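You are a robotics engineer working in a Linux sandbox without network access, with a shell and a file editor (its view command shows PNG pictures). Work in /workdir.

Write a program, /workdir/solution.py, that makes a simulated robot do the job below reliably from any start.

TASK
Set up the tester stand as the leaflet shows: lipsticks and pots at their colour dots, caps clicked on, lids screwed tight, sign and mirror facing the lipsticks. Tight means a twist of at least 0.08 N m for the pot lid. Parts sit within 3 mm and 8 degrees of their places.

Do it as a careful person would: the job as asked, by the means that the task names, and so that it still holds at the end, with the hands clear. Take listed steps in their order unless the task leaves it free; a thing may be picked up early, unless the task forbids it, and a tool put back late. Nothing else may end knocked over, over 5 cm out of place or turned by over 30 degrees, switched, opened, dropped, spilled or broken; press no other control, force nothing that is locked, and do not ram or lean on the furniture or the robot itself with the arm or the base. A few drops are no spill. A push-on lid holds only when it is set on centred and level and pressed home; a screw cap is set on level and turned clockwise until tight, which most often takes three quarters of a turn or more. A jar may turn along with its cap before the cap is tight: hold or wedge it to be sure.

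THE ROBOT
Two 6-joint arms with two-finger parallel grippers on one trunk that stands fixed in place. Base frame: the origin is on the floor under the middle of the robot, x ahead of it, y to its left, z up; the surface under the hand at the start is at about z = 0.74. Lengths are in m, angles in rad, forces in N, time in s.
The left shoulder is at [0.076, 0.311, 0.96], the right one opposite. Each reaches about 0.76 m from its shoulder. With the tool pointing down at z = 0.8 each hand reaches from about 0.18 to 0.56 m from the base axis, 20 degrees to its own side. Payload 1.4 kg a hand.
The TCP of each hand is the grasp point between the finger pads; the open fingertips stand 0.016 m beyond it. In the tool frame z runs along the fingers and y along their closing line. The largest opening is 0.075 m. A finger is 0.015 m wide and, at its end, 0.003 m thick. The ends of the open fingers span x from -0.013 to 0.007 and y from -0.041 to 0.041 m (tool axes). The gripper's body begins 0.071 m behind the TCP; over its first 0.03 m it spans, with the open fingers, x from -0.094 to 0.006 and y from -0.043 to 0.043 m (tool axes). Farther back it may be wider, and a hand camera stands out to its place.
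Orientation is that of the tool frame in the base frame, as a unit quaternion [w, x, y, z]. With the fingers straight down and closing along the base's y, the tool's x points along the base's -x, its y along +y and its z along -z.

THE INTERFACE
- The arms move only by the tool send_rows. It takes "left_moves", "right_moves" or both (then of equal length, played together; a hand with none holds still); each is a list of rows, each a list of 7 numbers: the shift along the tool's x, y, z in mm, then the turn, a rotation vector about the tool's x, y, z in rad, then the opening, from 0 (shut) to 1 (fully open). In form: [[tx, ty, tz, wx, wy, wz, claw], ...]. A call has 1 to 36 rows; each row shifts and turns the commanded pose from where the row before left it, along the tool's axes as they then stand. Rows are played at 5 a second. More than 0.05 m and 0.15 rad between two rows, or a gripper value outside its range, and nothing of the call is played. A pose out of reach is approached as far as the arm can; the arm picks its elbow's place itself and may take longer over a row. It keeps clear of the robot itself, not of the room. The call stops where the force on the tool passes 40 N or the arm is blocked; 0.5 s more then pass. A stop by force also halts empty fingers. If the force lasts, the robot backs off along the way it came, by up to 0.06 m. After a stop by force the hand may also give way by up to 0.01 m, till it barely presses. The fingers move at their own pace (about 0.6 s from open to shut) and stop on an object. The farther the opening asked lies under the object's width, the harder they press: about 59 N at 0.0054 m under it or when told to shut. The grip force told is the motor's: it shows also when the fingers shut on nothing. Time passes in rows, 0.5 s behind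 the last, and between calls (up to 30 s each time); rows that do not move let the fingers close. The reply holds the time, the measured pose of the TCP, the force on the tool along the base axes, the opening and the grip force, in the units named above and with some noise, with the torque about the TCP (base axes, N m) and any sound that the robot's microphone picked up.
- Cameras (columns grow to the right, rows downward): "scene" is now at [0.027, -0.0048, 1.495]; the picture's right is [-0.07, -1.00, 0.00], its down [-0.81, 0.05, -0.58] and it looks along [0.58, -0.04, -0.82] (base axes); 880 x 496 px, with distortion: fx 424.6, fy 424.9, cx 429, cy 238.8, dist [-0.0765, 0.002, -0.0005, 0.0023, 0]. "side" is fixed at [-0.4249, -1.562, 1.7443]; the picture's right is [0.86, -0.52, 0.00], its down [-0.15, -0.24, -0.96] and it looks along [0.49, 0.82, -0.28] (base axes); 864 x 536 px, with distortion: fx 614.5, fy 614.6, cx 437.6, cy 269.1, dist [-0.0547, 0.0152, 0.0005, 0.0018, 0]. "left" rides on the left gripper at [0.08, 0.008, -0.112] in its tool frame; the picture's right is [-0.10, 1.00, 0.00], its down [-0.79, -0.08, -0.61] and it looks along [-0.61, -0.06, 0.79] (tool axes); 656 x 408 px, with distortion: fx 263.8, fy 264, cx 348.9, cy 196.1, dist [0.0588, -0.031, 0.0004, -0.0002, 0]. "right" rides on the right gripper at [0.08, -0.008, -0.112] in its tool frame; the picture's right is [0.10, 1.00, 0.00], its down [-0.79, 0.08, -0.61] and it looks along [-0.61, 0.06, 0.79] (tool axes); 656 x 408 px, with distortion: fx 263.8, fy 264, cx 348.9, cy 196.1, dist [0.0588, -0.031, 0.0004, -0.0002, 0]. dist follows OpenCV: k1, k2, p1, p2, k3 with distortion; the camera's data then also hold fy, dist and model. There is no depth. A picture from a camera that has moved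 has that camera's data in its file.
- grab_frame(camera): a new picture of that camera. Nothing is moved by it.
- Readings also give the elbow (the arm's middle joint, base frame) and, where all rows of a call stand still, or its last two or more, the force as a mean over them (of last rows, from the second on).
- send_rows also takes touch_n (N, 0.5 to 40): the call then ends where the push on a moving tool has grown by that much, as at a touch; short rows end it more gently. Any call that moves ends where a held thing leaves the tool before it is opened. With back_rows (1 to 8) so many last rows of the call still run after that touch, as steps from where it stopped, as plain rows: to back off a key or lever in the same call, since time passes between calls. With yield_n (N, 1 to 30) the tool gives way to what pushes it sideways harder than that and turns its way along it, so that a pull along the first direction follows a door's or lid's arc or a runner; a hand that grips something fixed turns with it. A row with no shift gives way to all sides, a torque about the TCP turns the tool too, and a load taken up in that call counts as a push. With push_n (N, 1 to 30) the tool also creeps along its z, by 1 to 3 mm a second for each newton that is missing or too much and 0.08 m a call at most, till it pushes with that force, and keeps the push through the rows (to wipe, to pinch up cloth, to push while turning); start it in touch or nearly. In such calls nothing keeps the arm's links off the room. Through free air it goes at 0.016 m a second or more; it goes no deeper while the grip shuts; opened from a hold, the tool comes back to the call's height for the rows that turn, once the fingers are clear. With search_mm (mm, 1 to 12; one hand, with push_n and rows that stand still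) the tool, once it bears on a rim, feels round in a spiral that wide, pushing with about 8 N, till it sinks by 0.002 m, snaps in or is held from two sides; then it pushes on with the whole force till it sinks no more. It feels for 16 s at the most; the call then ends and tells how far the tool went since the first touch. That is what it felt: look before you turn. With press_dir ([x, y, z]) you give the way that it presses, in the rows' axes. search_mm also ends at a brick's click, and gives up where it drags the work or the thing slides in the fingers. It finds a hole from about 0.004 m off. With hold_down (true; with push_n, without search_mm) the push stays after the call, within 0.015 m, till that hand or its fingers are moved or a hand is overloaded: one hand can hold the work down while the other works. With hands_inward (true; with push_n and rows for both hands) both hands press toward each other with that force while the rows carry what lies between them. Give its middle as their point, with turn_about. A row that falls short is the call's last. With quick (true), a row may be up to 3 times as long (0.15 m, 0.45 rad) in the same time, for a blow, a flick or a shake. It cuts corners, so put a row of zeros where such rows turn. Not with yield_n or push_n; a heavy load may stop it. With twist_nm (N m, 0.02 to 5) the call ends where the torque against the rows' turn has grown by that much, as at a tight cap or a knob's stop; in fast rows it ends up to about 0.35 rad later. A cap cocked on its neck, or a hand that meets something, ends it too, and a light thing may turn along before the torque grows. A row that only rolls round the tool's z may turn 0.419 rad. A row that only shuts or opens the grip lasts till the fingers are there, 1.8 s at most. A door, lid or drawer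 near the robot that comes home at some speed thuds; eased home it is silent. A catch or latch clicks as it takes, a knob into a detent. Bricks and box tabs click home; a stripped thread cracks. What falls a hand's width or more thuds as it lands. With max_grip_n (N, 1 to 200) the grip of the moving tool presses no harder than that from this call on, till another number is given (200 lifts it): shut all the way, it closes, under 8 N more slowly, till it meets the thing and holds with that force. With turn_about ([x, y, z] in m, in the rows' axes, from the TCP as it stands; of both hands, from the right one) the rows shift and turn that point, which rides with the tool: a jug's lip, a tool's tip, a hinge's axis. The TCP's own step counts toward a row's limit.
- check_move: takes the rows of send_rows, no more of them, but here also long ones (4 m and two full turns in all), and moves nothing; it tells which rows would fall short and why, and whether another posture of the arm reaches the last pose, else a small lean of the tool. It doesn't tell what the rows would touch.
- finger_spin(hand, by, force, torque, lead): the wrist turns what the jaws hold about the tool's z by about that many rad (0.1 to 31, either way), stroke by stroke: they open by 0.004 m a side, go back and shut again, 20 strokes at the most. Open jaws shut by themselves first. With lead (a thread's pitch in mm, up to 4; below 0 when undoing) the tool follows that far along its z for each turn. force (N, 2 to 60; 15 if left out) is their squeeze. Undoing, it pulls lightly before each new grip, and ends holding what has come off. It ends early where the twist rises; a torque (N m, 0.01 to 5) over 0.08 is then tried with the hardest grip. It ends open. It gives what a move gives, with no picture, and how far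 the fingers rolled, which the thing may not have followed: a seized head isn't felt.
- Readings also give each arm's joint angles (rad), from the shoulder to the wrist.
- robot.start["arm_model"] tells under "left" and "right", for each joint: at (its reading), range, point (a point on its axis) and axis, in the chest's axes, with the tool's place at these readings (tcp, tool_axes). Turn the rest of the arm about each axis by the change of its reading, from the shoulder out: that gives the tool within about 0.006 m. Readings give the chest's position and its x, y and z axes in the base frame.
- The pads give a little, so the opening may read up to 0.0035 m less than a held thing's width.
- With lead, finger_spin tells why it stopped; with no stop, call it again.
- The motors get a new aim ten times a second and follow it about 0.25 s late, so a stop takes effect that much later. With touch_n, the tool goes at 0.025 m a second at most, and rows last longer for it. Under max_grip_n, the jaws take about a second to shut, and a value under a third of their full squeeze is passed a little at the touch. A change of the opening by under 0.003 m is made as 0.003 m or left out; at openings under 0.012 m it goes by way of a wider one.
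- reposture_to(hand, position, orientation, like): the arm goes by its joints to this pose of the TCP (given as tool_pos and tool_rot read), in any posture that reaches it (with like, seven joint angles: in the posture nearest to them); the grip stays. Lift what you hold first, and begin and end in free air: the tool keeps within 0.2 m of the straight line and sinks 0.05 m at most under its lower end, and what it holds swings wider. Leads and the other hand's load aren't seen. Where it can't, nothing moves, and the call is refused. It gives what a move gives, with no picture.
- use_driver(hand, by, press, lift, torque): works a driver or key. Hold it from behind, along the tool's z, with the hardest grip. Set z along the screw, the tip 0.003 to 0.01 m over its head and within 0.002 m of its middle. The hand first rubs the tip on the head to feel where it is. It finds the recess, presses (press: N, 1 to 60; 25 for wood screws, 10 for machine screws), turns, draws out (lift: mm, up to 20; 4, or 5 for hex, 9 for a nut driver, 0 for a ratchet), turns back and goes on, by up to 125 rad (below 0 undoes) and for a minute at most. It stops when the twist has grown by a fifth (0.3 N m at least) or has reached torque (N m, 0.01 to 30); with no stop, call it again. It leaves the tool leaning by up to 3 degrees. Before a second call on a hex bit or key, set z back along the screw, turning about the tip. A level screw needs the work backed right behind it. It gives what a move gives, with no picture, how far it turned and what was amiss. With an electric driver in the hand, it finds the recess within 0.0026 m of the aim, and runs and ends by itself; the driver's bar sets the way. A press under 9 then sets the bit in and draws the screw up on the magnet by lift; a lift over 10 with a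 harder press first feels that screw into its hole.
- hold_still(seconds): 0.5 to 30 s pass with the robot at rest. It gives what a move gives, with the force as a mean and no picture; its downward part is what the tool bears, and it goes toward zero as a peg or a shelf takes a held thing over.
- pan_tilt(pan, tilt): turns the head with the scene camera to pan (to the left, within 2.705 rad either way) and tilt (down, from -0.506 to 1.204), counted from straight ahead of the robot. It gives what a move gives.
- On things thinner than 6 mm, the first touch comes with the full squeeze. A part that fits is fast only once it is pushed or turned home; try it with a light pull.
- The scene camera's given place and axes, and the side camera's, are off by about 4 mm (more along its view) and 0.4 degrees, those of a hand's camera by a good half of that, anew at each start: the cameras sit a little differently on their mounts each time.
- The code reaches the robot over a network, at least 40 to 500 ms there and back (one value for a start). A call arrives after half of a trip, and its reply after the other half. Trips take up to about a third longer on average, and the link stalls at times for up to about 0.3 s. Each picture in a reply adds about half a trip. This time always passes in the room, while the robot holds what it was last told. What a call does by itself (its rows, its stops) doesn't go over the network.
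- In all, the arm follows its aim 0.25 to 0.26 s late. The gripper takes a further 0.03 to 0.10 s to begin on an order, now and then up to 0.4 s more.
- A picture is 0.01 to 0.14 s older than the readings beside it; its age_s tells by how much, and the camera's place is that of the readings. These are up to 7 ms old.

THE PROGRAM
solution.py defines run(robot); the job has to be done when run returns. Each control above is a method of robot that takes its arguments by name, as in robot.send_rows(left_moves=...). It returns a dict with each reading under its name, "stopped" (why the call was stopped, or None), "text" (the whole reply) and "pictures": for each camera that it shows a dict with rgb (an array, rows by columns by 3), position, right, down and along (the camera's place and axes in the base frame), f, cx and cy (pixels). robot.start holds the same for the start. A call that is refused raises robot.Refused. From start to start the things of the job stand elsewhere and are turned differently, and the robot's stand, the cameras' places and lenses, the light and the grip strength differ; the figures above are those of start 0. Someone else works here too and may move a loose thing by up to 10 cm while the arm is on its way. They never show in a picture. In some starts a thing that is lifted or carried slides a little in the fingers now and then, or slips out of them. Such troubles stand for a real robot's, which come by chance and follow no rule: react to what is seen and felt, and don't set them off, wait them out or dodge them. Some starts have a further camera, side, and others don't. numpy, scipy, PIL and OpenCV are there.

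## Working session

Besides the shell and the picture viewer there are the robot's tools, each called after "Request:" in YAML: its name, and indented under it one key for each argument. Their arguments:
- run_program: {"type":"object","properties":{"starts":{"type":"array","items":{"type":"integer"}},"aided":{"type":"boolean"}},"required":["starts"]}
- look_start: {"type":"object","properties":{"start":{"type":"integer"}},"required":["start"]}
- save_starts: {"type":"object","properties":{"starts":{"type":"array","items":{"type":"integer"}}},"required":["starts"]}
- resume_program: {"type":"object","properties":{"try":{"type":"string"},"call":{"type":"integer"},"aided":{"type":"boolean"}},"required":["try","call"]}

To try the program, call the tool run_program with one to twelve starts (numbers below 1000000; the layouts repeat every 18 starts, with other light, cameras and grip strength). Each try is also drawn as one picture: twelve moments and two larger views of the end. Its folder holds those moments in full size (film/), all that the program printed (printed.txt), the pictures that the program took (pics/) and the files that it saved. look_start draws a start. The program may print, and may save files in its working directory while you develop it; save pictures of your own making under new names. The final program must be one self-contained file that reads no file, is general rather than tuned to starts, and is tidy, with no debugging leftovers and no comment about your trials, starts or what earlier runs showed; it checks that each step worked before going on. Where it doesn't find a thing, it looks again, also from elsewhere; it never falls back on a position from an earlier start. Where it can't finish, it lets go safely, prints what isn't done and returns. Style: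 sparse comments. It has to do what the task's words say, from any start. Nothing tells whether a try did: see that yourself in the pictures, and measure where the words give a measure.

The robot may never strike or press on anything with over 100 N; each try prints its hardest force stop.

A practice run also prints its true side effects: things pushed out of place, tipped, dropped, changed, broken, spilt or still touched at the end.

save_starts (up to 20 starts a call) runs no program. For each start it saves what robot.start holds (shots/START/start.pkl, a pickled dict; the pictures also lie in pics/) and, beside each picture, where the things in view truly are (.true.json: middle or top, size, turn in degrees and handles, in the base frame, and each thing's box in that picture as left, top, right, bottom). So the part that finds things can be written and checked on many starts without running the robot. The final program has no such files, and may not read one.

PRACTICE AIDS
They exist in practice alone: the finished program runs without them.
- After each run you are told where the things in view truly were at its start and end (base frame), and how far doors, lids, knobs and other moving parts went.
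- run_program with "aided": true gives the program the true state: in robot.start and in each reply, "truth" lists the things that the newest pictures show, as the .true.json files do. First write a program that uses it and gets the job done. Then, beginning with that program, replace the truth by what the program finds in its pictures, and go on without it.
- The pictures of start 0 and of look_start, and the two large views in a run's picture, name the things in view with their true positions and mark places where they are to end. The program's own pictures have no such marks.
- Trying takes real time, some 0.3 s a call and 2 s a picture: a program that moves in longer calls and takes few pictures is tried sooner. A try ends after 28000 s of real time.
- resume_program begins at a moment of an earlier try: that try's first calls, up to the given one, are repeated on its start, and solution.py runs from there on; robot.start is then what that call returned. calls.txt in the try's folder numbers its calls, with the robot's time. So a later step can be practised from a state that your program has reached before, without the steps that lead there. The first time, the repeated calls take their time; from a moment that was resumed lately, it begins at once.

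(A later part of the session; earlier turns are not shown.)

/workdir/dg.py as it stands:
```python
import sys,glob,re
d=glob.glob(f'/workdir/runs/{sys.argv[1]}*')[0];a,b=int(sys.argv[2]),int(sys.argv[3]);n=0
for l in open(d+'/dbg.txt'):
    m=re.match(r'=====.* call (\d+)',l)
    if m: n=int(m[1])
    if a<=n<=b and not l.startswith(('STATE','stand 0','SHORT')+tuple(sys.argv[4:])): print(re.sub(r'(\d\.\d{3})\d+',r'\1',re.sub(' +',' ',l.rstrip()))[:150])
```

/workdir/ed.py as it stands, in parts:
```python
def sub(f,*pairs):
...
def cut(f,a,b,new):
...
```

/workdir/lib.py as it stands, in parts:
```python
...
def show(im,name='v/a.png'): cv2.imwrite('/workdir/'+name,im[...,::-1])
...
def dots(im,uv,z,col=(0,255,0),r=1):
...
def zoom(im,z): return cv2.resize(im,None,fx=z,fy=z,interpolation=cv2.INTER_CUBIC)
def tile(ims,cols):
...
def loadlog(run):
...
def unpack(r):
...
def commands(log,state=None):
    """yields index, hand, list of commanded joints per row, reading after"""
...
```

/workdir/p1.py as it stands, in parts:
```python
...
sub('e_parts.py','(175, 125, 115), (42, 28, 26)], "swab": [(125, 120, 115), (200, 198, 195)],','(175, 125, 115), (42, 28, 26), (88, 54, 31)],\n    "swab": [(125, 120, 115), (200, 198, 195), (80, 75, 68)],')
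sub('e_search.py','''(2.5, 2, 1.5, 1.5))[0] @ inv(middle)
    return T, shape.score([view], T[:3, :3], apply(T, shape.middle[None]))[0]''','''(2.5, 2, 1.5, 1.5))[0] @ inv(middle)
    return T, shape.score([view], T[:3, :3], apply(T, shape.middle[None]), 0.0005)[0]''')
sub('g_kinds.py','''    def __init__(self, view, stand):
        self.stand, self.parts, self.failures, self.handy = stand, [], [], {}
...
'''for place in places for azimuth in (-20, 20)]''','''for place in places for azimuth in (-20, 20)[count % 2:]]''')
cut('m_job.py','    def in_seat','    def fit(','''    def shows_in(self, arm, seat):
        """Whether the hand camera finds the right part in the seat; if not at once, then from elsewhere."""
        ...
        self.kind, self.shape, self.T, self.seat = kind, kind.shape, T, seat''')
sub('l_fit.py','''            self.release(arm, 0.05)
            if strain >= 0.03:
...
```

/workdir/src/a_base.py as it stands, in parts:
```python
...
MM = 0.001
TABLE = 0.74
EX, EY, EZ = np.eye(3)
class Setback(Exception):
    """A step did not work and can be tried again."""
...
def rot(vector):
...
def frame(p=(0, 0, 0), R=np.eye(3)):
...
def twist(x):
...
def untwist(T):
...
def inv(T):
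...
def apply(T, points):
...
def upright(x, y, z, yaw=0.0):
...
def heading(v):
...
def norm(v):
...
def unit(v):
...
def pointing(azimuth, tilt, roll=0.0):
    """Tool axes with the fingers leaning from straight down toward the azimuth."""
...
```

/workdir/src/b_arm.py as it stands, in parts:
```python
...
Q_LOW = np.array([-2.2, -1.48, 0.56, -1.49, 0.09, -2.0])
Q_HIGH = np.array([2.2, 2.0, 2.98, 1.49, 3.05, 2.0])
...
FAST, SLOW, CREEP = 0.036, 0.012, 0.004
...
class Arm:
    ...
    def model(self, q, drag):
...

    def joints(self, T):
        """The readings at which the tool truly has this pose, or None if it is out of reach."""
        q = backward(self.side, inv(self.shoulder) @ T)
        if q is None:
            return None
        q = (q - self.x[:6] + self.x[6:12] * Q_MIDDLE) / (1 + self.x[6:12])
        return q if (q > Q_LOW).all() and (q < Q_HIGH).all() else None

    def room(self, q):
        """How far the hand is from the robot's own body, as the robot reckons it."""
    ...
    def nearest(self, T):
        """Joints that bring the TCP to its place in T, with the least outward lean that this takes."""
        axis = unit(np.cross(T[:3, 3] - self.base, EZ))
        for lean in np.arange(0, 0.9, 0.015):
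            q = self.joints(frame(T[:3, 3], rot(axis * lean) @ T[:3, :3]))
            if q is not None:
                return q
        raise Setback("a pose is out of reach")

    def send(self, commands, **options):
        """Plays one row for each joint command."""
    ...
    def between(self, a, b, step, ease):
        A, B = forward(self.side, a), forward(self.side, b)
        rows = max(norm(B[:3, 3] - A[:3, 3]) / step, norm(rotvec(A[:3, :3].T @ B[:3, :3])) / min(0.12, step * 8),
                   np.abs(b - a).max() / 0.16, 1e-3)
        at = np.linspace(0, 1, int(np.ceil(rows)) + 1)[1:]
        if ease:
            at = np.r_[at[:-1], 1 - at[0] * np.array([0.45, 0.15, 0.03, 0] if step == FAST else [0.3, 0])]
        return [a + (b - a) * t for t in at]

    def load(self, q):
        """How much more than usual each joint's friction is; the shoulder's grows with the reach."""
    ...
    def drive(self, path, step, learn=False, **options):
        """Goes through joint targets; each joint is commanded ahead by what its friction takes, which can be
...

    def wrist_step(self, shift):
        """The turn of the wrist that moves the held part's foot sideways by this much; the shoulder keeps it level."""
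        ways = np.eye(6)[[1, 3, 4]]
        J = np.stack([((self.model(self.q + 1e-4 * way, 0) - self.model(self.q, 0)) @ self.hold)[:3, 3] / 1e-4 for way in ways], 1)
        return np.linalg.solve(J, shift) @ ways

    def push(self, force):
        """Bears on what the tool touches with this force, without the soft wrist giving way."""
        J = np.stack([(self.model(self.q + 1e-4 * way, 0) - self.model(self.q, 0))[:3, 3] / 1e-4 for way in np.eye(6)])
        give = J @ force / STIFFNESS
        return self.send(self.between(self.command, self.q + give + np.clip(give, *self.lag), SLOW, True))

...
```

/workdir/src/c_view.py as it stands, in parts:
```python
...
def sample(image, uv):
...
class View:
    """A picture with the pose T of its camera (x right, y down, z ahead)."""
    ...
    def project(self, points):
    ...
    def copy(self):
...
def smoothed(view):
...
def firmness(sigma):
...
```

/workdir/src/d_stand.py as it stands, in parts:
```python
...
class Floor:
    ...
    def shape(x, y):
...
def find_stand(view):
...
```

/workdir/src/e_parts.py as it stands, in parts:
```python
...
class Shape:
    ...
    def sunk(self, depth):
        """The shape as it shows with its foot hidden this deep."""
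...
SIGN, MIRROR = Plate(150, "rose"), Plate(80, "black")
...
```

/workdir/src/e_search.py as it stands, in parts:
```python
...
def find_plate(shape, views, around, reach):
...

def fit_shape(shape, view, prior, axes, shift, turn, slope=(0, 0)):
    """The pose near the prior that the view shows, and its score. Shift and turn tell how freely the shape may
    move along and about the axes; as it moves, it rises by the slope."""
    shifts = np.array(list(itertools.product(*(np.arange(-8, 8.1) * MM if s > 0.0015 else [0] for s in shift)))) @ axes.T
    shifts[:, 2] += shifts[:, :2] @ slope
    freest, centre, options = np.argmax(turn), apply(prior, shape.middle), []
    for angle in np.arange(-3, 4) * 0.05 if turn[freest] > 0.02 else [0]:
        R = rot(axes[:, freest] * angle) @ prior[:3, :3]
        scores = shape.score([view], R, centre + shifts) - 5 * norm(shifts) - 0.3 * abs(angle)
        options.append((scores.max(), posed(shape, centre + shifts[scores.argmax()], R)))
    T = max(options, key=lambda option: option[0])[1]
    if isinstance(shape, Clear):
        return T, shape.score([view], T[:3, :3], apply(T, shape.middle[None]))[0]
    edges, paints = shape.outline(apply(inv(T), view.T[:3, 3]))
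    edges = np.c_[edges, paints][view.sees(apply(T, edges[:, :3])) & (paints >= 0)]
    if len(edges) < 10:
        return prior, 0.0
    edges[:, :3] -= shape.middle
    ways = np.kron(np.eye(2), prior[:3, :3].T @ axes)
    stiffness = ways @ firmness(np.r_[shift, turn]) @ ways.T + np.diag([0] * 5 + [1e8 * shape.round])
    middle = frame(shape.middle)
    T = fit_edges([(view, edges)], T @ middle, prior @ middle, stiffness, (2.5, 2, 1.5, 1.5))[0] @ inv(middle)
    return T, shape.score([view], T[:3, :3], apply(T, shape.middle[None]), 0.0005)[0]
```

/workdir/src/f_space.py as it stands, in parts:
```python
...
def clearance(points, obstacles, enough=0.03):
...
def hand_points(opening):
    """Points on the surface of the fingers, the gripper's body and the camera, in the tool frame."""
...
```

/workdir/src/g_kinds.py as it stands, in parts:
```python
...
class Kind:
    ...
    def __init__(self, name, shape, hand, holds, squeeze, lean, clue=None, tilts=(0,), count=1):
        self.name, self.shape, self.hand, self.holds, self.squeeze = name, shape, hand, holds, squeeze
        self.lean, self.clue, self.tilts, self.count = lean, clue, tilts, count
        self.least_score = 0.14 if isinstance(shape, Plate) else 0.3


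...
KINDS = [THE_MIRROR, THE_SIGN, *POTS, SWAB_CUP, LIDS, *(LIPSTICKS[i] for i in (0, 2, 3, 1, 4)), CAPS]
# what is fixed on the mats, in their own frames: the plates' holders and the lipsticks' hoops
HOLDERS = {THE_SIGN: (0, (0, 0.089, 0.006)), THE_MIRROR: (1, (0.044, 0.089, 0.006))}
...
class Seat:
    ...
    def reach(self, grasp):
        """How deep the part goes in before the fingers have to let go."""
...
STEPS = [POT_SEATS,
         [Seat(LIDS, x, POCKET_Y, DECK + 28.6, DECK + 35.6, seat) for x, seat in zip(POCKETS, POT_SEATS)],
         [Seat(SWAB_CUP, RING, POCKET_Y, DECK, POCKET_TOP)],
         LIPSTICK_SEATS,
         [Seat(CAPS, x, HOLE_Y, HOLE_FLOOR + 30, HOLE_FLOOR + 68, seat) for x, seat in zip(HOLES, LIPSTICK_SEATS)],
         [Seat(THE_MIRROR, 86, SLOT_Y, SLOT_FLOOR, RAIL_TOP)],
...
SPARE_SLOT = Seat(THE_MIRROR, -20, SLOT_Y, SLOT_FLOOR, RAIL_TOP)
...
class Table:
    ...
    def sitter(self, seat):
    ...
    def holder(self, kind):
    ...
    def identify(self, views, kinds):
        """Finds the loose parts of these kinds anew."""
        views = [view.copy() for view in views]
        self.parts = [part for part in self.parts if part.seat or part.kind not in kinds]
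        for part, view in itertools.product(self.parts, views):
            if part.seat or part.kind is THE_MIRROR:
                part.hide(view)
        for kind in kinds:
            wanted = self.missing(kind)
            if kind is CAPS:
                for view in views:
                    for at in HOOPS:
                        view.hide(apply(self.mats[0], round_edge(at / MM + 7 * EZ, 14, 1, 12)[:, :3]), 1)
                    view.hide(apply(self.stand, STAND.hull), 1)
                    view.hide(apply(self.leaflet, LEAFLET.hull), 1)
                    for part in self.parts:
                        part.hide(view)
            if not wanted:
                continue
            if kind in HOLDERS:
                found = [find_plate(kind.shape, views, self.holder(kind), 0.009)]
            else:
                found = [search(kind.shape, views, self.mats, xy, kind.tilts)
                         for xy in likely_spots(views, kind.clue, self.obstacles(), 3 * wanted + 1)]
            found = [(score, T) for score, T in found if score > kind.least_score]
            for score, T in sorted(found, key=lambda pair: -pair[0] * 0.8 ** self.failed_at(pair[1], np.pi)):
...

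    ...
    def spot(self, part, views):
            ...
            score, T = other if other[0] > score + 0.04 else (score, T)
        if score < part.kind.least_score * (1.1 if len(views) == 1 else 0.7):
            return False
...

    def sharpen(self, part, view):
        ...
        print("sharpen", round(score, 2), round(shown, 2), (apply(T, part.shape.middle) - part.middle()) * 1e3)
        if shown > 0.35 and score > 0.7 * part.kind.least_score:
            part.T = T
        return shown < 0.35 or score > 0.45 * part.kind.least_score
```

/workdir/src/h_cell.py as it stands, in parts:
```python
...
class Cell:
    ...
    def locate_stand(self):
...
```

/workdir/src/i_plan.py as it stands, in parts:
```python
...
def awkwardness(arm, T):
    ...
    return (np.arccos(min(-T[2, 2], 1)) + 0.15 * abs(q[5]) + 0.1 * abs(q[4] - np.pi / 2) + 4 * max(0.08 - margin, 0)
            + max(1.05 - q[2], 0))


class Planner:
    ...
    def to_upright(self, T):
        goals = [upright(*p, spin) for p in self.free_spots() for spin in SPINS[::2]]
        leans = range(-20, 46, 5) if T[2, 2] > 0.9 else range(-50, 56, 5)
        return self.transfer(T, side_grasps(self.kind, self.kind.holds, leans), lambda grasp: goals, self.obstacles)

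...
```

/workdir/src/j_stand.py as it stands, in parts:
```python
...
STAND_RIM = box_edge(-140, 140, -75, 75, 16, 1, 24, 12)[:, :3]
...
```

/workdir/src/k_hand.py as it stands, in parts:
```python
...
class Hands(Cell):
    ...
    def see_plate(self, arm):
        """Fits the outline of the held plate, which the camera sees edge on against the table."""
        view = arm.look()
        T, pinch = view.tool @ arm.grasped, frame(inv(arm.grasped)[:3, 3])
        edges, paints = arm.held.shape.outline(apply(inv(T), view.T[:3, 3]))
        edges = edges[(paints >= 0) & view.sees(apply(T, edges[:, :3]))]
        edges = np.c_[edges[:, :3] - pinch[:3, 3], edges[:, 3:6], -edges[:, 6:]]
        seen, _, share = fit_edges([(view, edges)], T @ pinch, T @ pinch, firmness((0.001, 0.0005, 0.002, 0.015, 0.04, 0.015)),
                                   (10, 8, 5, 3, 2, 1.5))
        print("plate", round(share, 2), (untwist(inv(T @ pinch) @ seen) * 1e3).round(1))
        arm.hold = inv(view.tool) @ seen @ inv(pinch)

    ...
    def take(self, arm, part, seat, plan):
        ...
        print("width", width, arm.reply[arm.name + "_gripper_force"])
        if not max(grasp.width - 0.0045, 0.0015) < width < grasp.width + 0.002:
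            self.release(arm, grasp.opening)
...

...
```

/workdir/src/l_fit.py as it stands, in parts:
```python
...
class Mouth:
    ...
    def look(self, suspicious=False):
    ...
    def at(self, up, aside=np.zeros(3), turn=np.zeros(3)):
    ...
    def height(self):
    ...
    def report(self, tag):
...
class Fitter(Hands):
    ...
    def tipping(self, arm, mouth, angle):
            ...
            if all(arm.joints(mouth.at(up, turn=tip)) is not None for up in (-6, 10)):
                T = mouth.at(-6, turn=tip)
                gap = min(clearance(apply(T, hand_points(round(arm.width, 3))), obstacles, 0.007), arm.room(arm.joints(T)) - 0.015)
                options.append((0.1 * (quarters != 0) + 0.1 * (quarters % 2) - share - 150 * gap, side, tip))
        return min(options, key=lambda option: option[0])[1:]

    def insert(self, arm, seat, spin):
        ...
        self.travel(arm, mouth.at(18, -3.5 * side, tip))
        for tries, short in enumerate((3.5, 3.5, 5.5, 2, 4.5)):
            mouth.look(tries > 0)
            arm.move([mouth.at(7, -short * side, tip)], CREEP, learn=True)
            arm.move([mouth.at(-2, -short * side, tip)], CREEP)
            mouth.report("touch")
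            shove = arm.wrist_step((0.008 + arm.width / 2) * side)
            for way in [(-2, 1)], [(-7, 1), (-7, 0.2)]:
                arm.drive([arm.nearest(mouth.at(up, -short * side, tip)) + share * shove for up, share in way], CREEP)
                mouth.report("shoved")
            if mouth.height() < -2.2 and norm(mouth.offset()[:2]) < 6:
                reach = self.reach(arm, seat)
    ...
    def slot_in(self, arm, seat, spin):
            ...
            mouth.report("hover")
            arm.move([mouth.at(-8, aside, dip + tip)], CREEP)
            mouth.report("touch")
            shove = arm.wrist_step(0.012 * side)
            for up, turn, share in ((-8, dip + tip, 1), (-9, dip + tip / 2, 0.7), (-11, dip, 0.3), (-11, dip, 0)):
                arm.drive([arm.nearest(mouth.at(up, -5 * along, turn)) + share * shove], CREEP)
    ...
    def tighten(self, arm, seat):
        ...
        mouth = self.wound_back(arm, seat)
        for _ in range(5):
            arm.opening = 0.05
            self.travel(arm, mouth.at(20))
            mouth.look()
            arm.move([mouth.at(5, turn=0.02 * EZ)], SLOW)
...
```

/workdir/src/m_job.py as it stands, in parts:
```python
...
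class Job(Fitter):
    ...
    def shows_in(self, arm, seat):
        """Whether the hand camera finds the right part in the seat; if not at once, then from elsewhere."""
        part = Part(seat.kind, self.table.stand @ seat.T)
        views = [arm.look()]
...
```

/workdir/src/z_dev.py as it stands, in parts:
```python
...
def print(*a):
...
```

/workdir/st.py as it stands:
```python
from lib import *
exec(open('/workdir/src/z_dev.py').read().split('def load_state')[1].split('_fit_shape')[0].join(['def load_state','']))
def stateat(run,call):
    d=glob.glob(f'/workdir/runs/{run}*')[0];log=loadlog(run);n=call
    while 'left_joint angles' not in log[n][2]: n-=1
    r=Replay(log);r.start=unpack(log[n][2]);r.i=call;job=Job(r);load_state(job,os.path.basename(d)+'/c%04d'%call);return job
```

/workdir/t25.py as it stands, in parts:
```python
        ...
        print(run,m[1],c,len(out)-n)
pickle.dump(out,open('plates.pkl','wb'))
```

```bash
cd /workdir; cat > t30.py <<'E'
from st import *
for run,call in (('040_start9',472),('040_start9',1421),('040_start8',1435),('040_start8',647),('040_start11',None),('040_start5',1080),('040_start3',926)):
    d=glob.glob(f'runs/{run}*')[0]
    if call is None: call=max(int(f[-10:-6]) for f in glob.glob(d+'/*.state'))
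    call=min((int(f[-10:-6]) for f in glob.glob(d+'/*.state')),key=lambda c:abs(c-call))
    job=stateat(run,call);log=job.robot.log;i=call
    while not(log[i][0]=='grab_frame' and log[i][1]['camera']=='scene'): i-=1
    v=View(unpack(log[i][2])['pictures']['scene']);v.T=job.head@v.T;T=find_stand(v)
    print(run,i,[(s.kind.name,bool(job.table.sitter(s)),round(find_plate(s.kind.shape.sunk(s.depth),[v],T@s.T,0.004)[0],2)) for s in (SPARE_SLOT,STEPS[5][0],STEPS[6][0])])
E
python t30.py | grep -v LOADED
```

```text
040_start9 462 [('mirror', True, np.float64(0.51)), ('mirror', False, np.float64(0.1)), ('sign', False, np.float64(0.23))]
040_start9 1372 [('mirror', False, np.float64(0.07)), ('mirror', True, np.float64(0.1)), ('sign', True, np.float64(0.1))]
040_start8 1416 [('mirror', False, np.float64(0.07)), ('mirror', True, np.float64(0.62)), ('sign', False, np.float64(0.13))]
040_start8 637 [('mirror', True, np.float64(0.54)), ('mirror', False, np.float64(0.09)), ('sign', False, np.float64(0.3))]
040_start11 1831 [('mirror', False, np.float64(0.08)), ('mirror', True, np.float64(0.51)), ('sign', False, np.float64(0.09))]
040_start5 782 [('mirror', False, np.float64(0.07)), ('mirror', False, np.float64(0.11)), ('sign', False, np.float64(0.08))]
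040_start3 916 [('mirror', False, np.float64(0.06)), ('mirror', False, np.float64(0.09)), ('sign', False, np.float64(0.08))]
```

```bash
cd /workdir; for k in "found mirror" "found sign" "spot plate"; do echo -n "$k: "; cat runs/038*/dbg.txt runs/040*/dbg.txt | grep "^$k" | awk '{print $3}' | sort -n | tr '\n' ' ' | cut -c1-260; echo; done; grep -h "^found" runs/038*/dbg.txt runs/040*/dbg.txt | grep -v "mirror\|sign" | sed 's/ \[.*//' | awk '{k=$(NF-1); a[k]=a[k]" "$NF} END{for(k in a){n=split(a[k],b," "); asort(b); s=""; for(i=1;i<=12;i++)s=s" "b[i]; print k,n,s}}' 2>/dev/null || echo noasort; python dg.py 040_start11 383 420 found | head -30; python dg.py 040_start8 365 392 | head -24;
```

```text
found mirror: 0.14 0.4 0.44 0.45 0.47 0.47 0.48 0.49 0.49 0.49 0.49 0.49 0.5 0.51 0.52 0.52 0.52 0.52 0.52 0.53 0.53 0.53 0.53 0.54 0.54 0.54 0.55 0.55 0.58 

found sign: 0.43 0.43 0.44 0.44 0.45 0.45 0.45 0.45 0.46 0.48 0.49 0.51 0.51 0.51 0.51 0.51 0.52 0.52 0.52 0.52 0.53 0.53 0.53 0.53 0.53 0.53 0.53 0.54 0.54 0.54 0.54 0.54 0.54 0.54 0.54 0.54 0.54 0.54 0.54 0.54 0.54 0.54 0.54 0.54 0.54 0.54 0.55 0.55 0.55 0.56 0.56 0.56 

spot plate: 0.26 0.29 0.33 0.34 0.35 0.35 0.36 0.36 0.38 0.38 0.38 0.41 0.41 0.41 0.42 0.42 0.43 0.45 0.46 0.46 0.47 0.48 0.48 0.5 0.51 

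cap 300  0.32 0.32 0.33 0.33 0.33 0.34 0.34 0.34 0.35 0.36 0.36 0.36
lid 47  0.49 0.52 0.53 0.54 0.55 0.55 0.55 0.55 0.56 0.56 0.56 0.56
pot 41  0.52 0.53 0.53 0.53 0.54 0.55 0.55 0.56 0.57 0.57 0.58 0.58
lipstick 114  0.44 0.46 0.46 0.47 0.48 0.48 0.48 0.48 0.48 0.49 0.49 0.49
cup 46  0.32 0.42 0.44 0.44 0.44 0.44 0.44 0.44 0.45 0.46 0.46 0.47
===== swab cup right call 383 755.8
spot 3 swab cup 0.49 0.5 [0. 2. 0.]
take swab cup 3.43 False lean 120.0 skew 0.0 0.047 0.026
sharpen 0.18 0.34 [-0.523 -0.232 -0.074]
sharpen 0.4 0.44 [-0.274 -0.282 -0.113]
miss [-0.1 0.6 -2.5 9.4 5.6 0.2]
width 0.032 27.5
hold 0.31 [ 0.1 -0. -0. -0.1 0.4 -0.2]
STOPPED 401 stopped in row 28 (right hand): the held thing left the tool; the commanded pose is now the measured one
SETBACK the arm was stopped on its way: stopped in row 28 (right hand): the held thing left the tool; the commanded pose is now the measured one call 
===== swab cup right call 417 854.0
spot 1 swab cup 0.52 0.52 [-3. -1. 0.]
take swab cup 3.07 False lean 55.0 skew 0.0 0.047 0.036
sharpen 0.51 1.0 [1.135 1.552 0.118]
sharpen 0.49 0.97 [-0.539 -0.745 0.052]
miss [ -0.3 1. -0.3 -2.1 0.7 -10.6]
width 0.032 27.0
hold 0.43 [ 0.2 0. 0. -0.1 0.7 0.1]
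down [-0.1 3.6 -2.2 12.9 1.2 6.1]
===== lid right call 365 673.1
spot 1 lid 0.66 0.65 [ 0. -1. 0.]
take lid 1.98 False lean 25.0 skew 0.0 0.049 0.01
sharpen 0.6 1.0 [1.055 0.152 0.232]
sharpen 0.53 1.0 [-0.616 -0.436 -0.021]
miss [-0.9 -1.1 -0.6 2.2 -5.9 1.4]
width 0.033 16.3
hold 0.2 [ 0. -0. -0. 0. 0. -0.]
STOPPED 377 stopped in row 19 (right hand): the held thing left the tool; the commanded pose is now the measured one
SETBACK the arm was stopped on its way: stopped in row 19 (right hand): the held thing left the tool; the commanded pose is now the measured one call 
found mirror 0.52 [ 0.653 -0.416 0.796 ] [0. 0. 1.]
found swab cup 0.56 [ 0.742 -0.344 0.756] [1. 0. 0.]
found lid 0.67 [ 0.338 -0.369 0.746] [0. 0. 1.]
found lid 0.63 [ 0.644 -0.342 0.752] [0. 0. 1.]
```

```bash
cd /workdir; python dg.py 040_start5 732 733 | head -22; python - <<'E'
from lib import *
log=loadlog('040_start5')
for i,h,qs,q0,q1,r in commands(log):
    if 744<=i<=764: print(i,len(qs)-1,qs[-1].round(3),((qs[-1]-q1)*1e3).round(0),r['left_force'],r['left_joint angles'][2],r['stopped'],[l[:150] for l in r['text'].split('\n') if 'reach' in l or 'body' in l])
E
cat src/f_space.py src/j_stand.py
```

```text
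===== brown lipstick left call 732 1441.7
spot 1 brown lipstick 0.47 0.47 [-1. -2. 0.]
take brown lipstick 2.17 True lean 5.0 skew 0.0 0.033 0.023
sharpen 0.5 1.0 [-0.444 1.517 -0.143]
sharpen 0.47 1.0 [-0.485 -0.172 -0.222 ]
miss [ 0.6 -0.3 0.5 0.2 -4. 2.4]
width 0.017 15.6
hold 0.45 [-0.6 0. -0. 0. 1.6 -0. ]
hold 0.38 [ 1.5 -0. 0.1 -0.2 -2.9 0. ]
 touch [-2.3 -2.1 0.9] [-68. 98. -3.] [ 3.3 -5. -2.3] 0.017
 shoved [9.8 2.5 0.7] [-36. 37. 8.] [-0.6 -2.5 3.9] 0.017
 shoved [10.2 0.3 -0.1] [-52. 33. -2.] [0.4 1. 7.5] 0.017
RETRY
hold 0.38 [-0.2 -0. 0.1 0. -1. -0. ]
 touch [-3.3 -6. 1.6] [-75. 98. -5.] [ 2.2 -7.6 8.3] 0.017
 shoved [11.8 3. 3.1] [-41. 24. 5.] [ 2.7 -6.1 -1. ] 0.017
 shoved [10. 1.6 1. ] [-44. 26. -4.] [-2. 8.7 6.5] 0.017
RETRY
hold 0.4 [ 0.3 0. -0.1 -0. 1.6 0. ]
 touch [ -0.9 -10.9 0.3] [-92. 89. -2.] [-3.3 8.6 0.5] 0.017
 shoved [7.8 9.2 0.8] [-16. 33. 2.] [-0.5 1.2 -2. ] 0.017
 shoved [ 8.4 5.6 -1.3] [-29. 43. 8.] [-2.3 4.7 6.4] 0.017
744 21 [ 1.16   1.193  0.603  1.211  1.344 -0.709] [  2.  31. -22.  -5. -10.  15.] [-2.3, 5.4, 1.1] 0.0 None []
746 4 [ 1.146  1.24   0.55   1.249  1.371 -0.74 ] [ -5.  30. -25.  15.  10.  -9.] [-2.3, 2.7, -0.1] 0.0 None []
747 3 [ 1.159  1.17   0.614  1.182  1.345 -0.71 ] [  4. -32.   7. -15. -13.  16.] [3.3, -5.0, -2.3] 0.0 None []
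748 5 [ 1.147  1.239  0.585  1.214  1.455 -0.71 ] [-6. 14. 18. -6. 24.  9.] [-0.6, -2.5, 3.9] 0.0 None []
749 9 [ 1.16   1.24   0.632  1.163  1.361 -0.74 ] [  3.  41.  11. -13. -63. -10.] [0.4, 1.0, 7.5] 0.0 None []
750 7 [ 1.146  1.133  0.608  1.24   1.345 -0.71 ] [ -4. -48.  13.   4. -16.  14.] [3.1, -7.4, -1.1] 0.0 None []
752 5 [ 1.157  1.246  0.543  1.221  1.346 -0.744] [  1.  35. -21.  -3. -10. -18.] [-3.5, 5.0, 0.4] 0.0 None []
753 4 [ 1.144  1.246  0.61   1.183  1.372 -0.744] [ -7.  24.  38. -25.  12. -13.] [2.2, -7.6, 8.3] 0.0 None []
754 6 [ 1.144  1.174  0.61   1.186  1.456 -0.714] [ -6. -28.   6. -11.  14.  12.] [2.7, -6.1, -1.0] 0.0 None []
755 9 [ 1.157  1.247  0.628  1.165  1.363 -0.744] [  1.  43.  14. -20. -73. -11.] [-2.0, 8.7, 6.5] 0.0 None []
756 7 [ 1.144  1.138  0.604  1.241  1.346 -0.715] [ -4. -45.   5.   4. -17.  15.] [1.0, -2.7, -1.1] 0.0 None []
758 3 [ 1.158  1.136  0.641  1.172  1.345 -0.71 ] [  4. -48.  42. -35. -13.  14.] [4.2, -8.3, -0.3] 0.0 None []
759 5 [ 1.146  1.247  0.57   1.187  1.345 -0.74 ] [ -4.  24.   3.  -3. -11. -14.] [-3.3, 8.6, 0.5] 0.0 None []
760 6 [ 1.159  1.172  0.603  1.221  1.455 -0.74 ] [  3. -30.  -3.   2.  13. -10.] [-0.5, 1.2, -2.0] 0.0 None []
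761 8 [ 1.146  1.247  0.622  1.168  1.361 -0.71 ] [ -2.  25.  43. -52. -63.  14.] [-2.3, 4.7, 6.4] 0.0 None []
762 7 [ 1.141  1.136  0.563  1.249  1.345 -0.745] [ -1. -14. -18.  17. -11. -10.] [-2.4, 1.9, -1.8] 0.0 None []
764 9 [ 1.152  1.223  0.616  1.184  1.372 -0.715] [ 3. 35. -8. -5. 11. 13.] [-0.2, -0.2, 2.3] 0.0 None []
# ---------------------------------------------------------------- free space

def solid(T, size, cylinder=False):
    """An obstacle that stands on the origin of T."""
    return inv(T @ frame(size[2] / 2 * EZ)), np.array(size) / 2, cylinder


def block(low, high, T=np.eye(4)):
    low, high = np.array(low), np.array(high)
    return solid(T @ frame(np.r_[(low + high)[:2] / 2, low[2]]), high - low)


def distances(points, obstacle):
    back, half, cylinder = obstacle
    p = np.abs(apply(back, points))
    if cylinder:
        p = np.stack([np.hypot(p[..., 0], p[..., 1]), 0 * p[..., 0], p[..., 2]], -1)
    return norm(np.maximum(p - half, 0)) + np.minimum((p - half).max(-1), 0)


def close_to(points, obstacles, reach):
    low, high = points.min(0), points.max(0)
    middle, radius = (low + high) / 2, norm(high - low) / 2 + reach
    return [(back, half, cylinder) for back, half, cylinder in obstacles
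            if (np.abs(back[:3, :3] @ middle + back[:3, 3]) < half + radius).all()]


def clearance(points, obstacles, enough=0.03):
    return min([enough] + [distances(points, obstacle).min() for obstacle in close_to(points, obstacles, enough)])


@functools.lru_cache(32)
def hand_points(opening):
    """Points on the surface of the fingers, the gripper's body and the camera, in the tool frame."""
    points = []
    for z in np.array([16, 10, 3, -4, -12, -20, -28, -37, -47, -56]) * MM:
        back, thick = (np.interp(-z, -FINGER[:, 0], FINGER[:, i]) for i in (1, 2))
        for x in np.linspace(back, FINGER_FRONT, int((FINGER_FRONT - back) / 0.011) + 2):
            points += [(x, side * (opening / 2 + y), z) for side in (-1, 1) for y in (0, thick)]
    points += itertools.product(np.linspace(-0.094, 0.006, 8), np.linspace(-0.046, 0.046, 8), (-0.06,))
    points += itertools.product(np.linspace(-0.096, 0.008, 6), (-0.05, 0, 0.05), (-0.075, -0.095))
    points += itertools.product((-0.096, -0.07, -0.015), (-0.025, 0, 0.025), (-0.115, -0.15))
    points += itertools.product((0.07, 0.087, 0.104), (-0.02, 0, 0.02), (-0.104, -0.136))
    points += [(x, 0, -0.118) for x in (0.01, 0.03, 0.05)]
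    return np.array(points)


# the wrist's motors, which do not roll with the tool
WRIST_POINTS = np.array(list(itertools.product((-0.135, -0.1, -0.044, -0.015), (-0.028, 0.028), (-0.138, -0.195))))
ROBOT_PLATE = block((-0.2, -0.44, 0.83), (0.17, 0.44, 0.9))


def screened(points, eye, obstacles):
    """For each point, whether an obstacle stands between it and the eye."""
    rays = points[:, None] + (eye - points)[:, None] * np.linspace(0.02, 0.95, 28)[:, None]
    return np.any([np.zeros(len(points))] + [(distances(rays, obstacle) < 0).any(1) for obstacle in close_to(rays.reshape(-1, 3), obstacles, 0)], 0)


# ---------------------------------------------------------------- bringing the stand near

STAND_RIM = box_edge(-140, 140, -75, 75, 16, 1, 24, 12)[:, :3]


def work_place(table):
    """Where both arms reach every seat from above: near the robot, with the lipsticks in front."""
    obstacles = [solid(mat, MAT.size + 0.02 * EZ) for mat in table.mats] + [part.solid() for part in table.parts]
    places = [upright(x, y, TABLE, -np.pi / 2) for x in (0.335, 0.32) for y in (-0.05, -0.03, -0.07, -0.01, 0.01)]
    return max(places, key=lambda T: clearance(apply(T, STAND_RIM), obstacles, 0.022))


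def stand_grips():
    """Cost, tool pose in the stand's frame, opening and width of the grips across the pockets' walls."""
    for tilt in np.radians((0, 10, 20, 30)):
        ways = [(0, -2, 0, azimuth, 0.046, 0.0264) for azimuth in (np.pi / 2, -np.pi / 2)]
        ways += [(0.3, x, 2, azimuth, 0.058, 0.0462) for azimuth in (0, np.pi) for x in POCKETS[1:]]
        for cost, x, y, azimuth, opening, width in ways:
            R = pointing(azimuth, tilt)
            yield cost + tilt, frame(np.array([x, POCKET_Y + y, DECK + 4]) * MM - R[:, 2] * 0.015, R), opening, width


def stand_paths(start, goal):
    """Cost and poses of ways to the goal, or to a part of the turn toward it."""
    yaw, shift = heading(start[:3, 0]), (goal - start)[:2, 3]
    turn = wrap(heading(goal[:3, 0]) - yaw)
    for turn in {turn, turn - np.sign(turn) * 2 * np.pi if abs(turn) > 2.6 else turn}:
        for share, late, aside, back in itertools.product((1, 0.75, 0.5), (0.2, 0.5, 0.75), (0, 0.6), (0, 0.04)):
            yield 2 * (1 - share) * abs(turn) + back, [
                upright(*start[:2, 3] + shift * np.clip([t / (0.4 + late / 2), (t - aside) / (1 - aside)], 0, 1)
                        - (back * np.sin(np.pi * t ** 2), 0), TABLE, yaw + share * turn * np.clip((t - late) / (1 - late), 0, 1))
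                for t in np.linspace(0, 1, 11)]


def plan_shift(table, arm, goal):
    obstacles = table.fixed + [part.solid() for part in table.parts]
    mats = [solid(shifted(mat, 0.012 * EZ), MAT.size) for mat in table.mats]
    paths = [(cost + sum(20 * (0.02 - clearance(apply(T, STAND_RIM), obstacles, 0.02))
                         + 5 * (0.005 - clearance(apply(T, STAND_RIM), mats, 0.005)) for T in path[1:]), path)
             for cost, path in stand_paths(table.stand, goal)]
    best = None
    for cost, path in sorted(paths, key=lambda pair: pair[0]):
        for awkward, grip, opening, width in stand_grips():
            if best and best[0] <= cost + awkward:
                continue
            if all(arm.joints(shifted(T @ grip, z * EZ)) is not None for T in path for z in (0, 0.03)):
                gap = min(clearance(apply(T @ grip, hand_points(opening)), obstacles, 0.02) for T in path[::2])
                if gap > 0.006 and (not best or cost + awkward + 50 * (0.02 - gap) < best[0]):
                    best = cost + awkward + 50 * (0.02 - gap), arm, path, grip, opening, width
    return best
```

```bash
cd /workdir; cat > t31.py <<'E'
from st import *
job=stateat('040_start5',710);L,R=job.arms['left'],job.arms['right']
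def q2(arm,p,lean):
    q=arm.joints(frame(p,pointing(heading(p-arm.base),np.radians(lean))));return '----' if q is None else '%.2f'%q[2]
for x in (.32,.335,.35):
  for y in (-.07,-.05,-.03,-.01):
    S=upright(x,y,TABLE,-np.pi/2)
    b=apply(S,np.array([.1,-.046,.0264+.033]));c=apply(S,np.array([.1,-.046,.078+.038+.008]));g=apply(S,np.array([-.098,.01,.0556+.02+.02]));gp=apply(S,np.array([-.098,.01,.034+.033+.007]))
    print(x,y,'brown',[q2(L,b,l) for l in (0,5,10,20)],'cap',[q2(L,c,l) for l in (0,10,20)],'green lid',q2(R,g,0),'pot',[q2(R,gp,l) for l in (-8,0,8)])
E
python t31.py
```

```text
LOADED /workdir/runs/040_start5/c0710.state 0.03539469362825644
0.32 -0.07 brown ['----', '----', '0.87', '1.28'] cap ['----', '0.63', '1.14'] green lid 1.28 pot ['1.06', '1.32', '1.54']
0.32 -0.05 brown ['----', '0.84', '1.07', '1.41'] cap ['----', '0.90', '1.29'] green lid 1.14 pot ['0.88', '1.19', '1.44']
0.32 -0.03 brown ['0.81', '1.04', '1.23', '1.53'] cap ['----', '1.08', '1.41'] green lid 0.99 pot ['0.62', '1.04', '1.32']
0.32 -0.01 brown ['1.02', '1.21', '1.37', '1.64'] cap ['0.84', '1.23', '1.53'] green lid 0.78 pot ['----', '0.85', '1.18']
0.335 -0.07 brown ['----', '----', '0.80', '1.23'] cap ['----', '----', '1.09'] green lid 1.21 pot ['0.96', '1.25', '1.49']
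0.335 -0.05 brown ['----', '0.75', '1.01', '1.37'] cap ['----', '0.82', '1.24'] green lid 1.07 pot ['0.76', '1.11', '1.38']
0.335 -0.03 brown ['0.71', '0.98', '1.18', '1.49'] cap ['----', '1.02', '1.37'] green lid 0.89 pot ['----', '0.95', '1.25']
0.335 -0.01 brown ['0.95', '1.15', '1.32', '1.60'] cap ['0.75', '1.18', '1.49'] green lid 0.65 pot ['----', '0.73', '1.11']
0.35 -0.07 brown ['----', '----', '0.70', '1.18'] cap ['----', '----', '1.03'] green lid 1.13 pot ['0.85', '1.17', '1.42']
0.35 -0.05 brown ['----', '0.64', '0.94', '1.32'] cap ['----', '0.73', '1.19'] green lid 0.98 pot ['0.60', '1.03', '1.31']
0.35 -0.03 brown ['0.58', '0.90', '1.12', '1.45'] cap ['----', '0.95', '1.32'] green lid 0.78 pot ['----', '0.85', '1.18']
0.35 -0.01 brown ['0.87', '1.09', '1.26', '1.56'] cap ['0.63', '1.12', '1.44'] green lid ---- pot ['----', '0.57', '1.04']
```

```bash
cd /workdir; python - <<'E'
from ed import *
sub('b_arm.py','''    def joints(self, T):
        """The readings at which the tool truly has this pose, or None if it is out of reach."""''','''    def joints(self, T, overroll=0.0):
        """The readings at which the tool truly has this pose, or None if it is out of reach."""''',
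'''        return q if (q > Q_LOW).all() and (q < Q_HIGH).all() else None
''','''        within = np.clip(q, Q_LOW, Q_HIGH)
        return within if (within == q)[:5].all() and abs(within - q)[5] <= overroll else None
''',
'''        """Joints that bring the TCP to its place in T, with the least outward lean that this takes."""''',
'''        """Joints that bring the TCP to its place in T with the least outward lean, or else as near as can be."""''',
'''            q = self.joints(frame(T[:3, 3], rot(axis * lean) @ T[:3, :3]))
''','''            q = self.joints(frame(T[:3, 3], rot(axis * lean) @ T[:3, :3]), 0.2)
''',
'''        raise Setback("a pose is out of reach")
''','''        print("NOTE out of reach")
        return least_squares(lambda y: untwist(inv(T) @ self.model(y, 0)) * (1, 1, 1, 0.05, 0.05, 0.05),
                             np.clip(self.q, Q_LOW, Q_HIGH), bounds=(Q_LOW, Q_HIGH), max_nfev=30).x
''',
'''np.abs(b - a).max() / 0.16, 1e-3)''','''np.abs(b - a).max() / min(0.16, step * 8), 1e-3)''')
cut('b_arm.py','    def wrist_step','    def push','''    def wrist_step(self, shift):
        """The turn of the wrist that moves the held part's foot sideways by this much."""
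        ways = np.eye(6)[3:5]
        J = np.stack([((self.model(self.q + 1e-4 * way, 0) - self.model(self.q, 0)) @ self.hold)[:2, 3] / 1e-4 for way in ways], 1)
        return np.linalg.solve(J, shift[:2]) @ ways

''')
sub('l_fit.py','''        for tries, short in enumerate((3.5, 3.5, 5.5, 2, 4.5)):
            mouth.look(tries > 0)
''','''        for tries, (short, vigour) in enumerate(((3.5, 0.85), (3.5, 1.3), (5.5, 0.85), (2, 1.3), (4.5, 1.7))):
            mouth.look(tries > 0)
''','''            shove = arm.wrist_step((0.008 + arm.width / 2) * side)
            for way in [(-2, 1)], [(-7, 1), (-7, 0.2)]:
                arm.drive([arm.nearest(mouth.at(up, -short * side, tip)) + share * shove for up, share in way], CREEP)
                mouth.report("shoved")
''','''            shove, down = arm.wrist_step(vigour * arm.width * side), arm.nearest(mouth.at(-1, turn=tip)) - arm.nearest(mouth.at(0, turn=tip))
            bearing = arm.command + np.clip(0.5 - mouth.height(), 0, 2.5) * down
            arm.send([bearing + a * shove + b * down
                      for a, b in ((0, 0), (0.4, 0), (0.7, 0), (1, 0), (1, 0), (1, 2), (1, 4), (1, 4), (0.5, 4), (0.2, 4))])
            mouth.report("shoved")
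''','''            if mouth.height() < -2.2 and''','''            if mouth.height() < -1.7 and''',
'''                T = mouth.at(-6, turn=tip)
                gap = min(clearance(apply(T, hand_points(round(arm.width, 3))), obstacles, 0.007), arm.room(arm.joints(T)) - 0.015)
                options.append((0.1 * (quarters != 0) + 0.1 * (quarters % 2) - share - 150 * gap, side, tip))
''','''                T = mouth.at(-6, turn=tip)
                q = arm.joints(T)
                gap = min(clearance(apply(T, hand_points(round(arm.width, 3))), obstacles, 0.007), arm.room(q) - 0.015)
                options.append((0.1 * (quarters != 0) + 0.1 * (quarters % 2) - share - 150 * gap + 3 * max(0.9 - q[2], 0), side, tip))
''','mouth.at(-8, aside, dip + tip)','mouth.at(-7, aside, dip + tip)','((-8, dip + tip, 1), (-9,','((-7, dip + tip, 1), (-9,')
sub('i_plan.py','''            + max(1.05 - q[2], 0))''','''            + max(1.05 - q[2], 0) + 3 * max(0.8 - q[2], 0))''','range(-20, 46, 5) if T','range(-20, 56, 5) if T')
sub('j_stand.py','''    places = [upright(x, y, TABLE, -np.pi / 2) for x in (0.335, 0.32) for y in (-0.05, -0.03, -0.07, -0.01, 0.01)]
    return max(places, key=lambda T: clearance(apply(T, STAND_RIM), obstacles, 0.022))
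''','''    places = [upright(x, y, TABLE, -np.pi / 2) for x in (0.333, 0.32) for y in np.arange(-0.07, 0.015, 0.01)]
    return min(places, key=lambda T: norm(T[:2, 3] - (0.333, -0.04)) - 4 * clearance(apply(T, STAND_RIM), obstacles, 0.018))
''')
sub('m_job.py','''        for _ in range(5):
            off = untwist(inv(goal) @ self.table.stand)
            print("stand off", off)
            if norm(off[:2]) < 0.02 and''','''        for tolerance in (0.012, 0.012, 0.015, 0.02, 0.02, 0.025):
            off = untwist(inv(goal) @ self.table.stand)
            print("stand off", off)
            if norm(off[:2]) < tolerance and''',
'''        """Whether the hand camera finds the right part in the seat; if not at once, then from elsewhere."""
''','''        """Whether a camera finds the right part in the seat; if not at once, then from elsewhere."""
        if seat.kind in HOLDERS:
            view = self.locate_stand()
            score = find_plate(seat.kind.shape.sunk(seat.depth), [view], self.table.stand @ seat.T, 0.006)[0]
            print("seated", seat.kind.name, round(score, 2))
            return score > 0.33
''')
sub('g_kinds.py','''        self.least_score = 0.14 if isinstance(shape, Plate) else 0.3
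''','','''# what is fixed on the mats''','''LEAST_SCORE = 0.3
# what is fixed on the mats''','kind.least_score]','LEAST_SCORE]','part.kind.least_score * (1.1','LEAST_SCORE * (1.1','0.7 * part.kind.least_score','0.7 * LEAST_SCORE','0.45 * part.kind.least_score','0.45 * LEAST_SCORE',
'''        views = [view.copy() for view in views]
        self.parts = [part''','''        views, before = [view.copy() for view in views], self.parts
        self.parts = [part''',
'''                found = [find_plate(kind.shape, views, self.holder(kind), 0.009)]
''','''                found = [find_plate(kind.shape, views, T, 0.012) for T in [self.holder(kind)] + [part.T for part in before if part.kind is kind]]
''')
sub('k_hand.py','width < grasp.width + 0.002:','width < grasp.width + (0.005 if grasp.width > 0.04 else 0.002):',
'''        view = arm.look()
        T, pinch = view.tool @ arm.grasped, frame(inv(arm.grasped)[:3, 3])
''','''        view, pinch = arm.look(), frame(inv(arm.grasped)[:3, 3])
        T = find_held_plate(arm.held.shape, view, view.tool @ arm.grasped, pinch)
''','firmness((0.001, 0.0005, 0.002, 0.015, 0.04, 0.015)),\n                                   (10, 8, 5, 3, 2, 1.5))','firmness((0.0005, 0.0005, 0.0005, 0.015, 0.005, 0.015)),\n                                   (4, 3, 2, 1.5))',
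'(untwist(inv(T @ pinch) @ seen) * 1e3)','(untwist(inv(view.tool @ arm.grasped @ pinch) @ seen) * 1e3)')
sub('e_search.py','''def fit_shape(''','''def find_held_plate(shape, view, prior, pinch):
    """A held plate is seen edge on: its lower near corner ends a dark strip, and its upper one begins a bluer strip."""
    end, light = np.sign(apply(inv(prior), view.T[:3, 3])[0]) * shape.size[0] / 2, np.log(smoothed(view) + 10)
    corners = np.array([(end, 0, 0), (end, 0, shape.size[2]), (end / 2, 0, shape.size[2])]) - pinch[:3, 3]
    shifts, steps, options = np.arange(-16, 16, 0.4)[:, None] * MM * EX, np.array([1.5, 3, 6])[:, None, None], []
    for roll, turn in itertools.product(np.arange(-0.04, 0.041, 0.01), np.arange(-0.3, 0.3, 0.008)):
        T = prior @ pinch @ twist((0, 0, 0, roll, turn, 0))
        low, high, top = view.project(apply(T, corners[:, None] + shifts))
        down, along = unit(low - high) * steps, unit(top - high) * steps
        tip = (sample(light, low + down) - sample(light, low - down))[..., 1].mean(0)
        edge = (sample(light, high + along) - sample(light, high + down))[..., 2].mean(0)
        scores = tip + 0.7 * np.minimum(edge, 0.9) - 4 * norm(shifts) - 0.3 * abs(turn) - abs(roll)
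        options.append((scores.max(), T @ frame(shifts[scores.argmax()]) @ inv(pinch)))
    print("held plate", round(max(option[0] for option in options), 2))
    return max(options, key=lambda option: option[0])[1]


def fit_shape(''')
E
head -20 src/a_base.py; cat > t26.py <<'E'
from lib import *
D=pickle.load(open('plates.pkl','rb'));ims=[];seen=set()
class A: pass
for d in D:
    v=View.__new__(View);v.__dict__.update(d['view']);shape=SIGN if d['name']=='sign' else MIRROR
    a=A();a.look=lambda:v;a.grasped=d['grasped'];a.held=A();a.held.shape=shape;print(d['run'],d['call'],end=' ');Hands.see_plate(None,a)
    x0=int(v.project(v.tool[:3,3])[0])-30
    im=zoom(v.rgb[:170,x0:x0+60],2.5);T=v.tool@a.hold
    end=np.sign(d['hold'][0,0]);h=shape.size[0]/2
    for p in ((end*h,0,0),(end*h,0,.1)):
        dots(im,v.project(apply(T,np.array(p)+[(0,-.002,0),(0,.002,0)]))-(x0,0),2.5,(0,255,0),1)
    cv2.putText(im,d['run'].replace('start','')+' '+str(d['call']),(2,415),0,.55,(0,255,255),2);ims.append(im)
show(tile(ims,10))
E
```

```text
"""Sets up the tester stand: pots and lids, swab cup, lipsticks and caps, mirror and sign."""
import contextlib
import copy
import functools
import itertools

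import cv2
import numpy as np
from scipy.spatial import ConvexHull
from scipy.spatial.transform import Rotation

cv2.setNumThreads(1)

MM = 0.001
TABLE = 0.74
EX, EY, EZ = np.eye(3)


class Setback(Exception):
    """A step did not work and can be tried again."""
```

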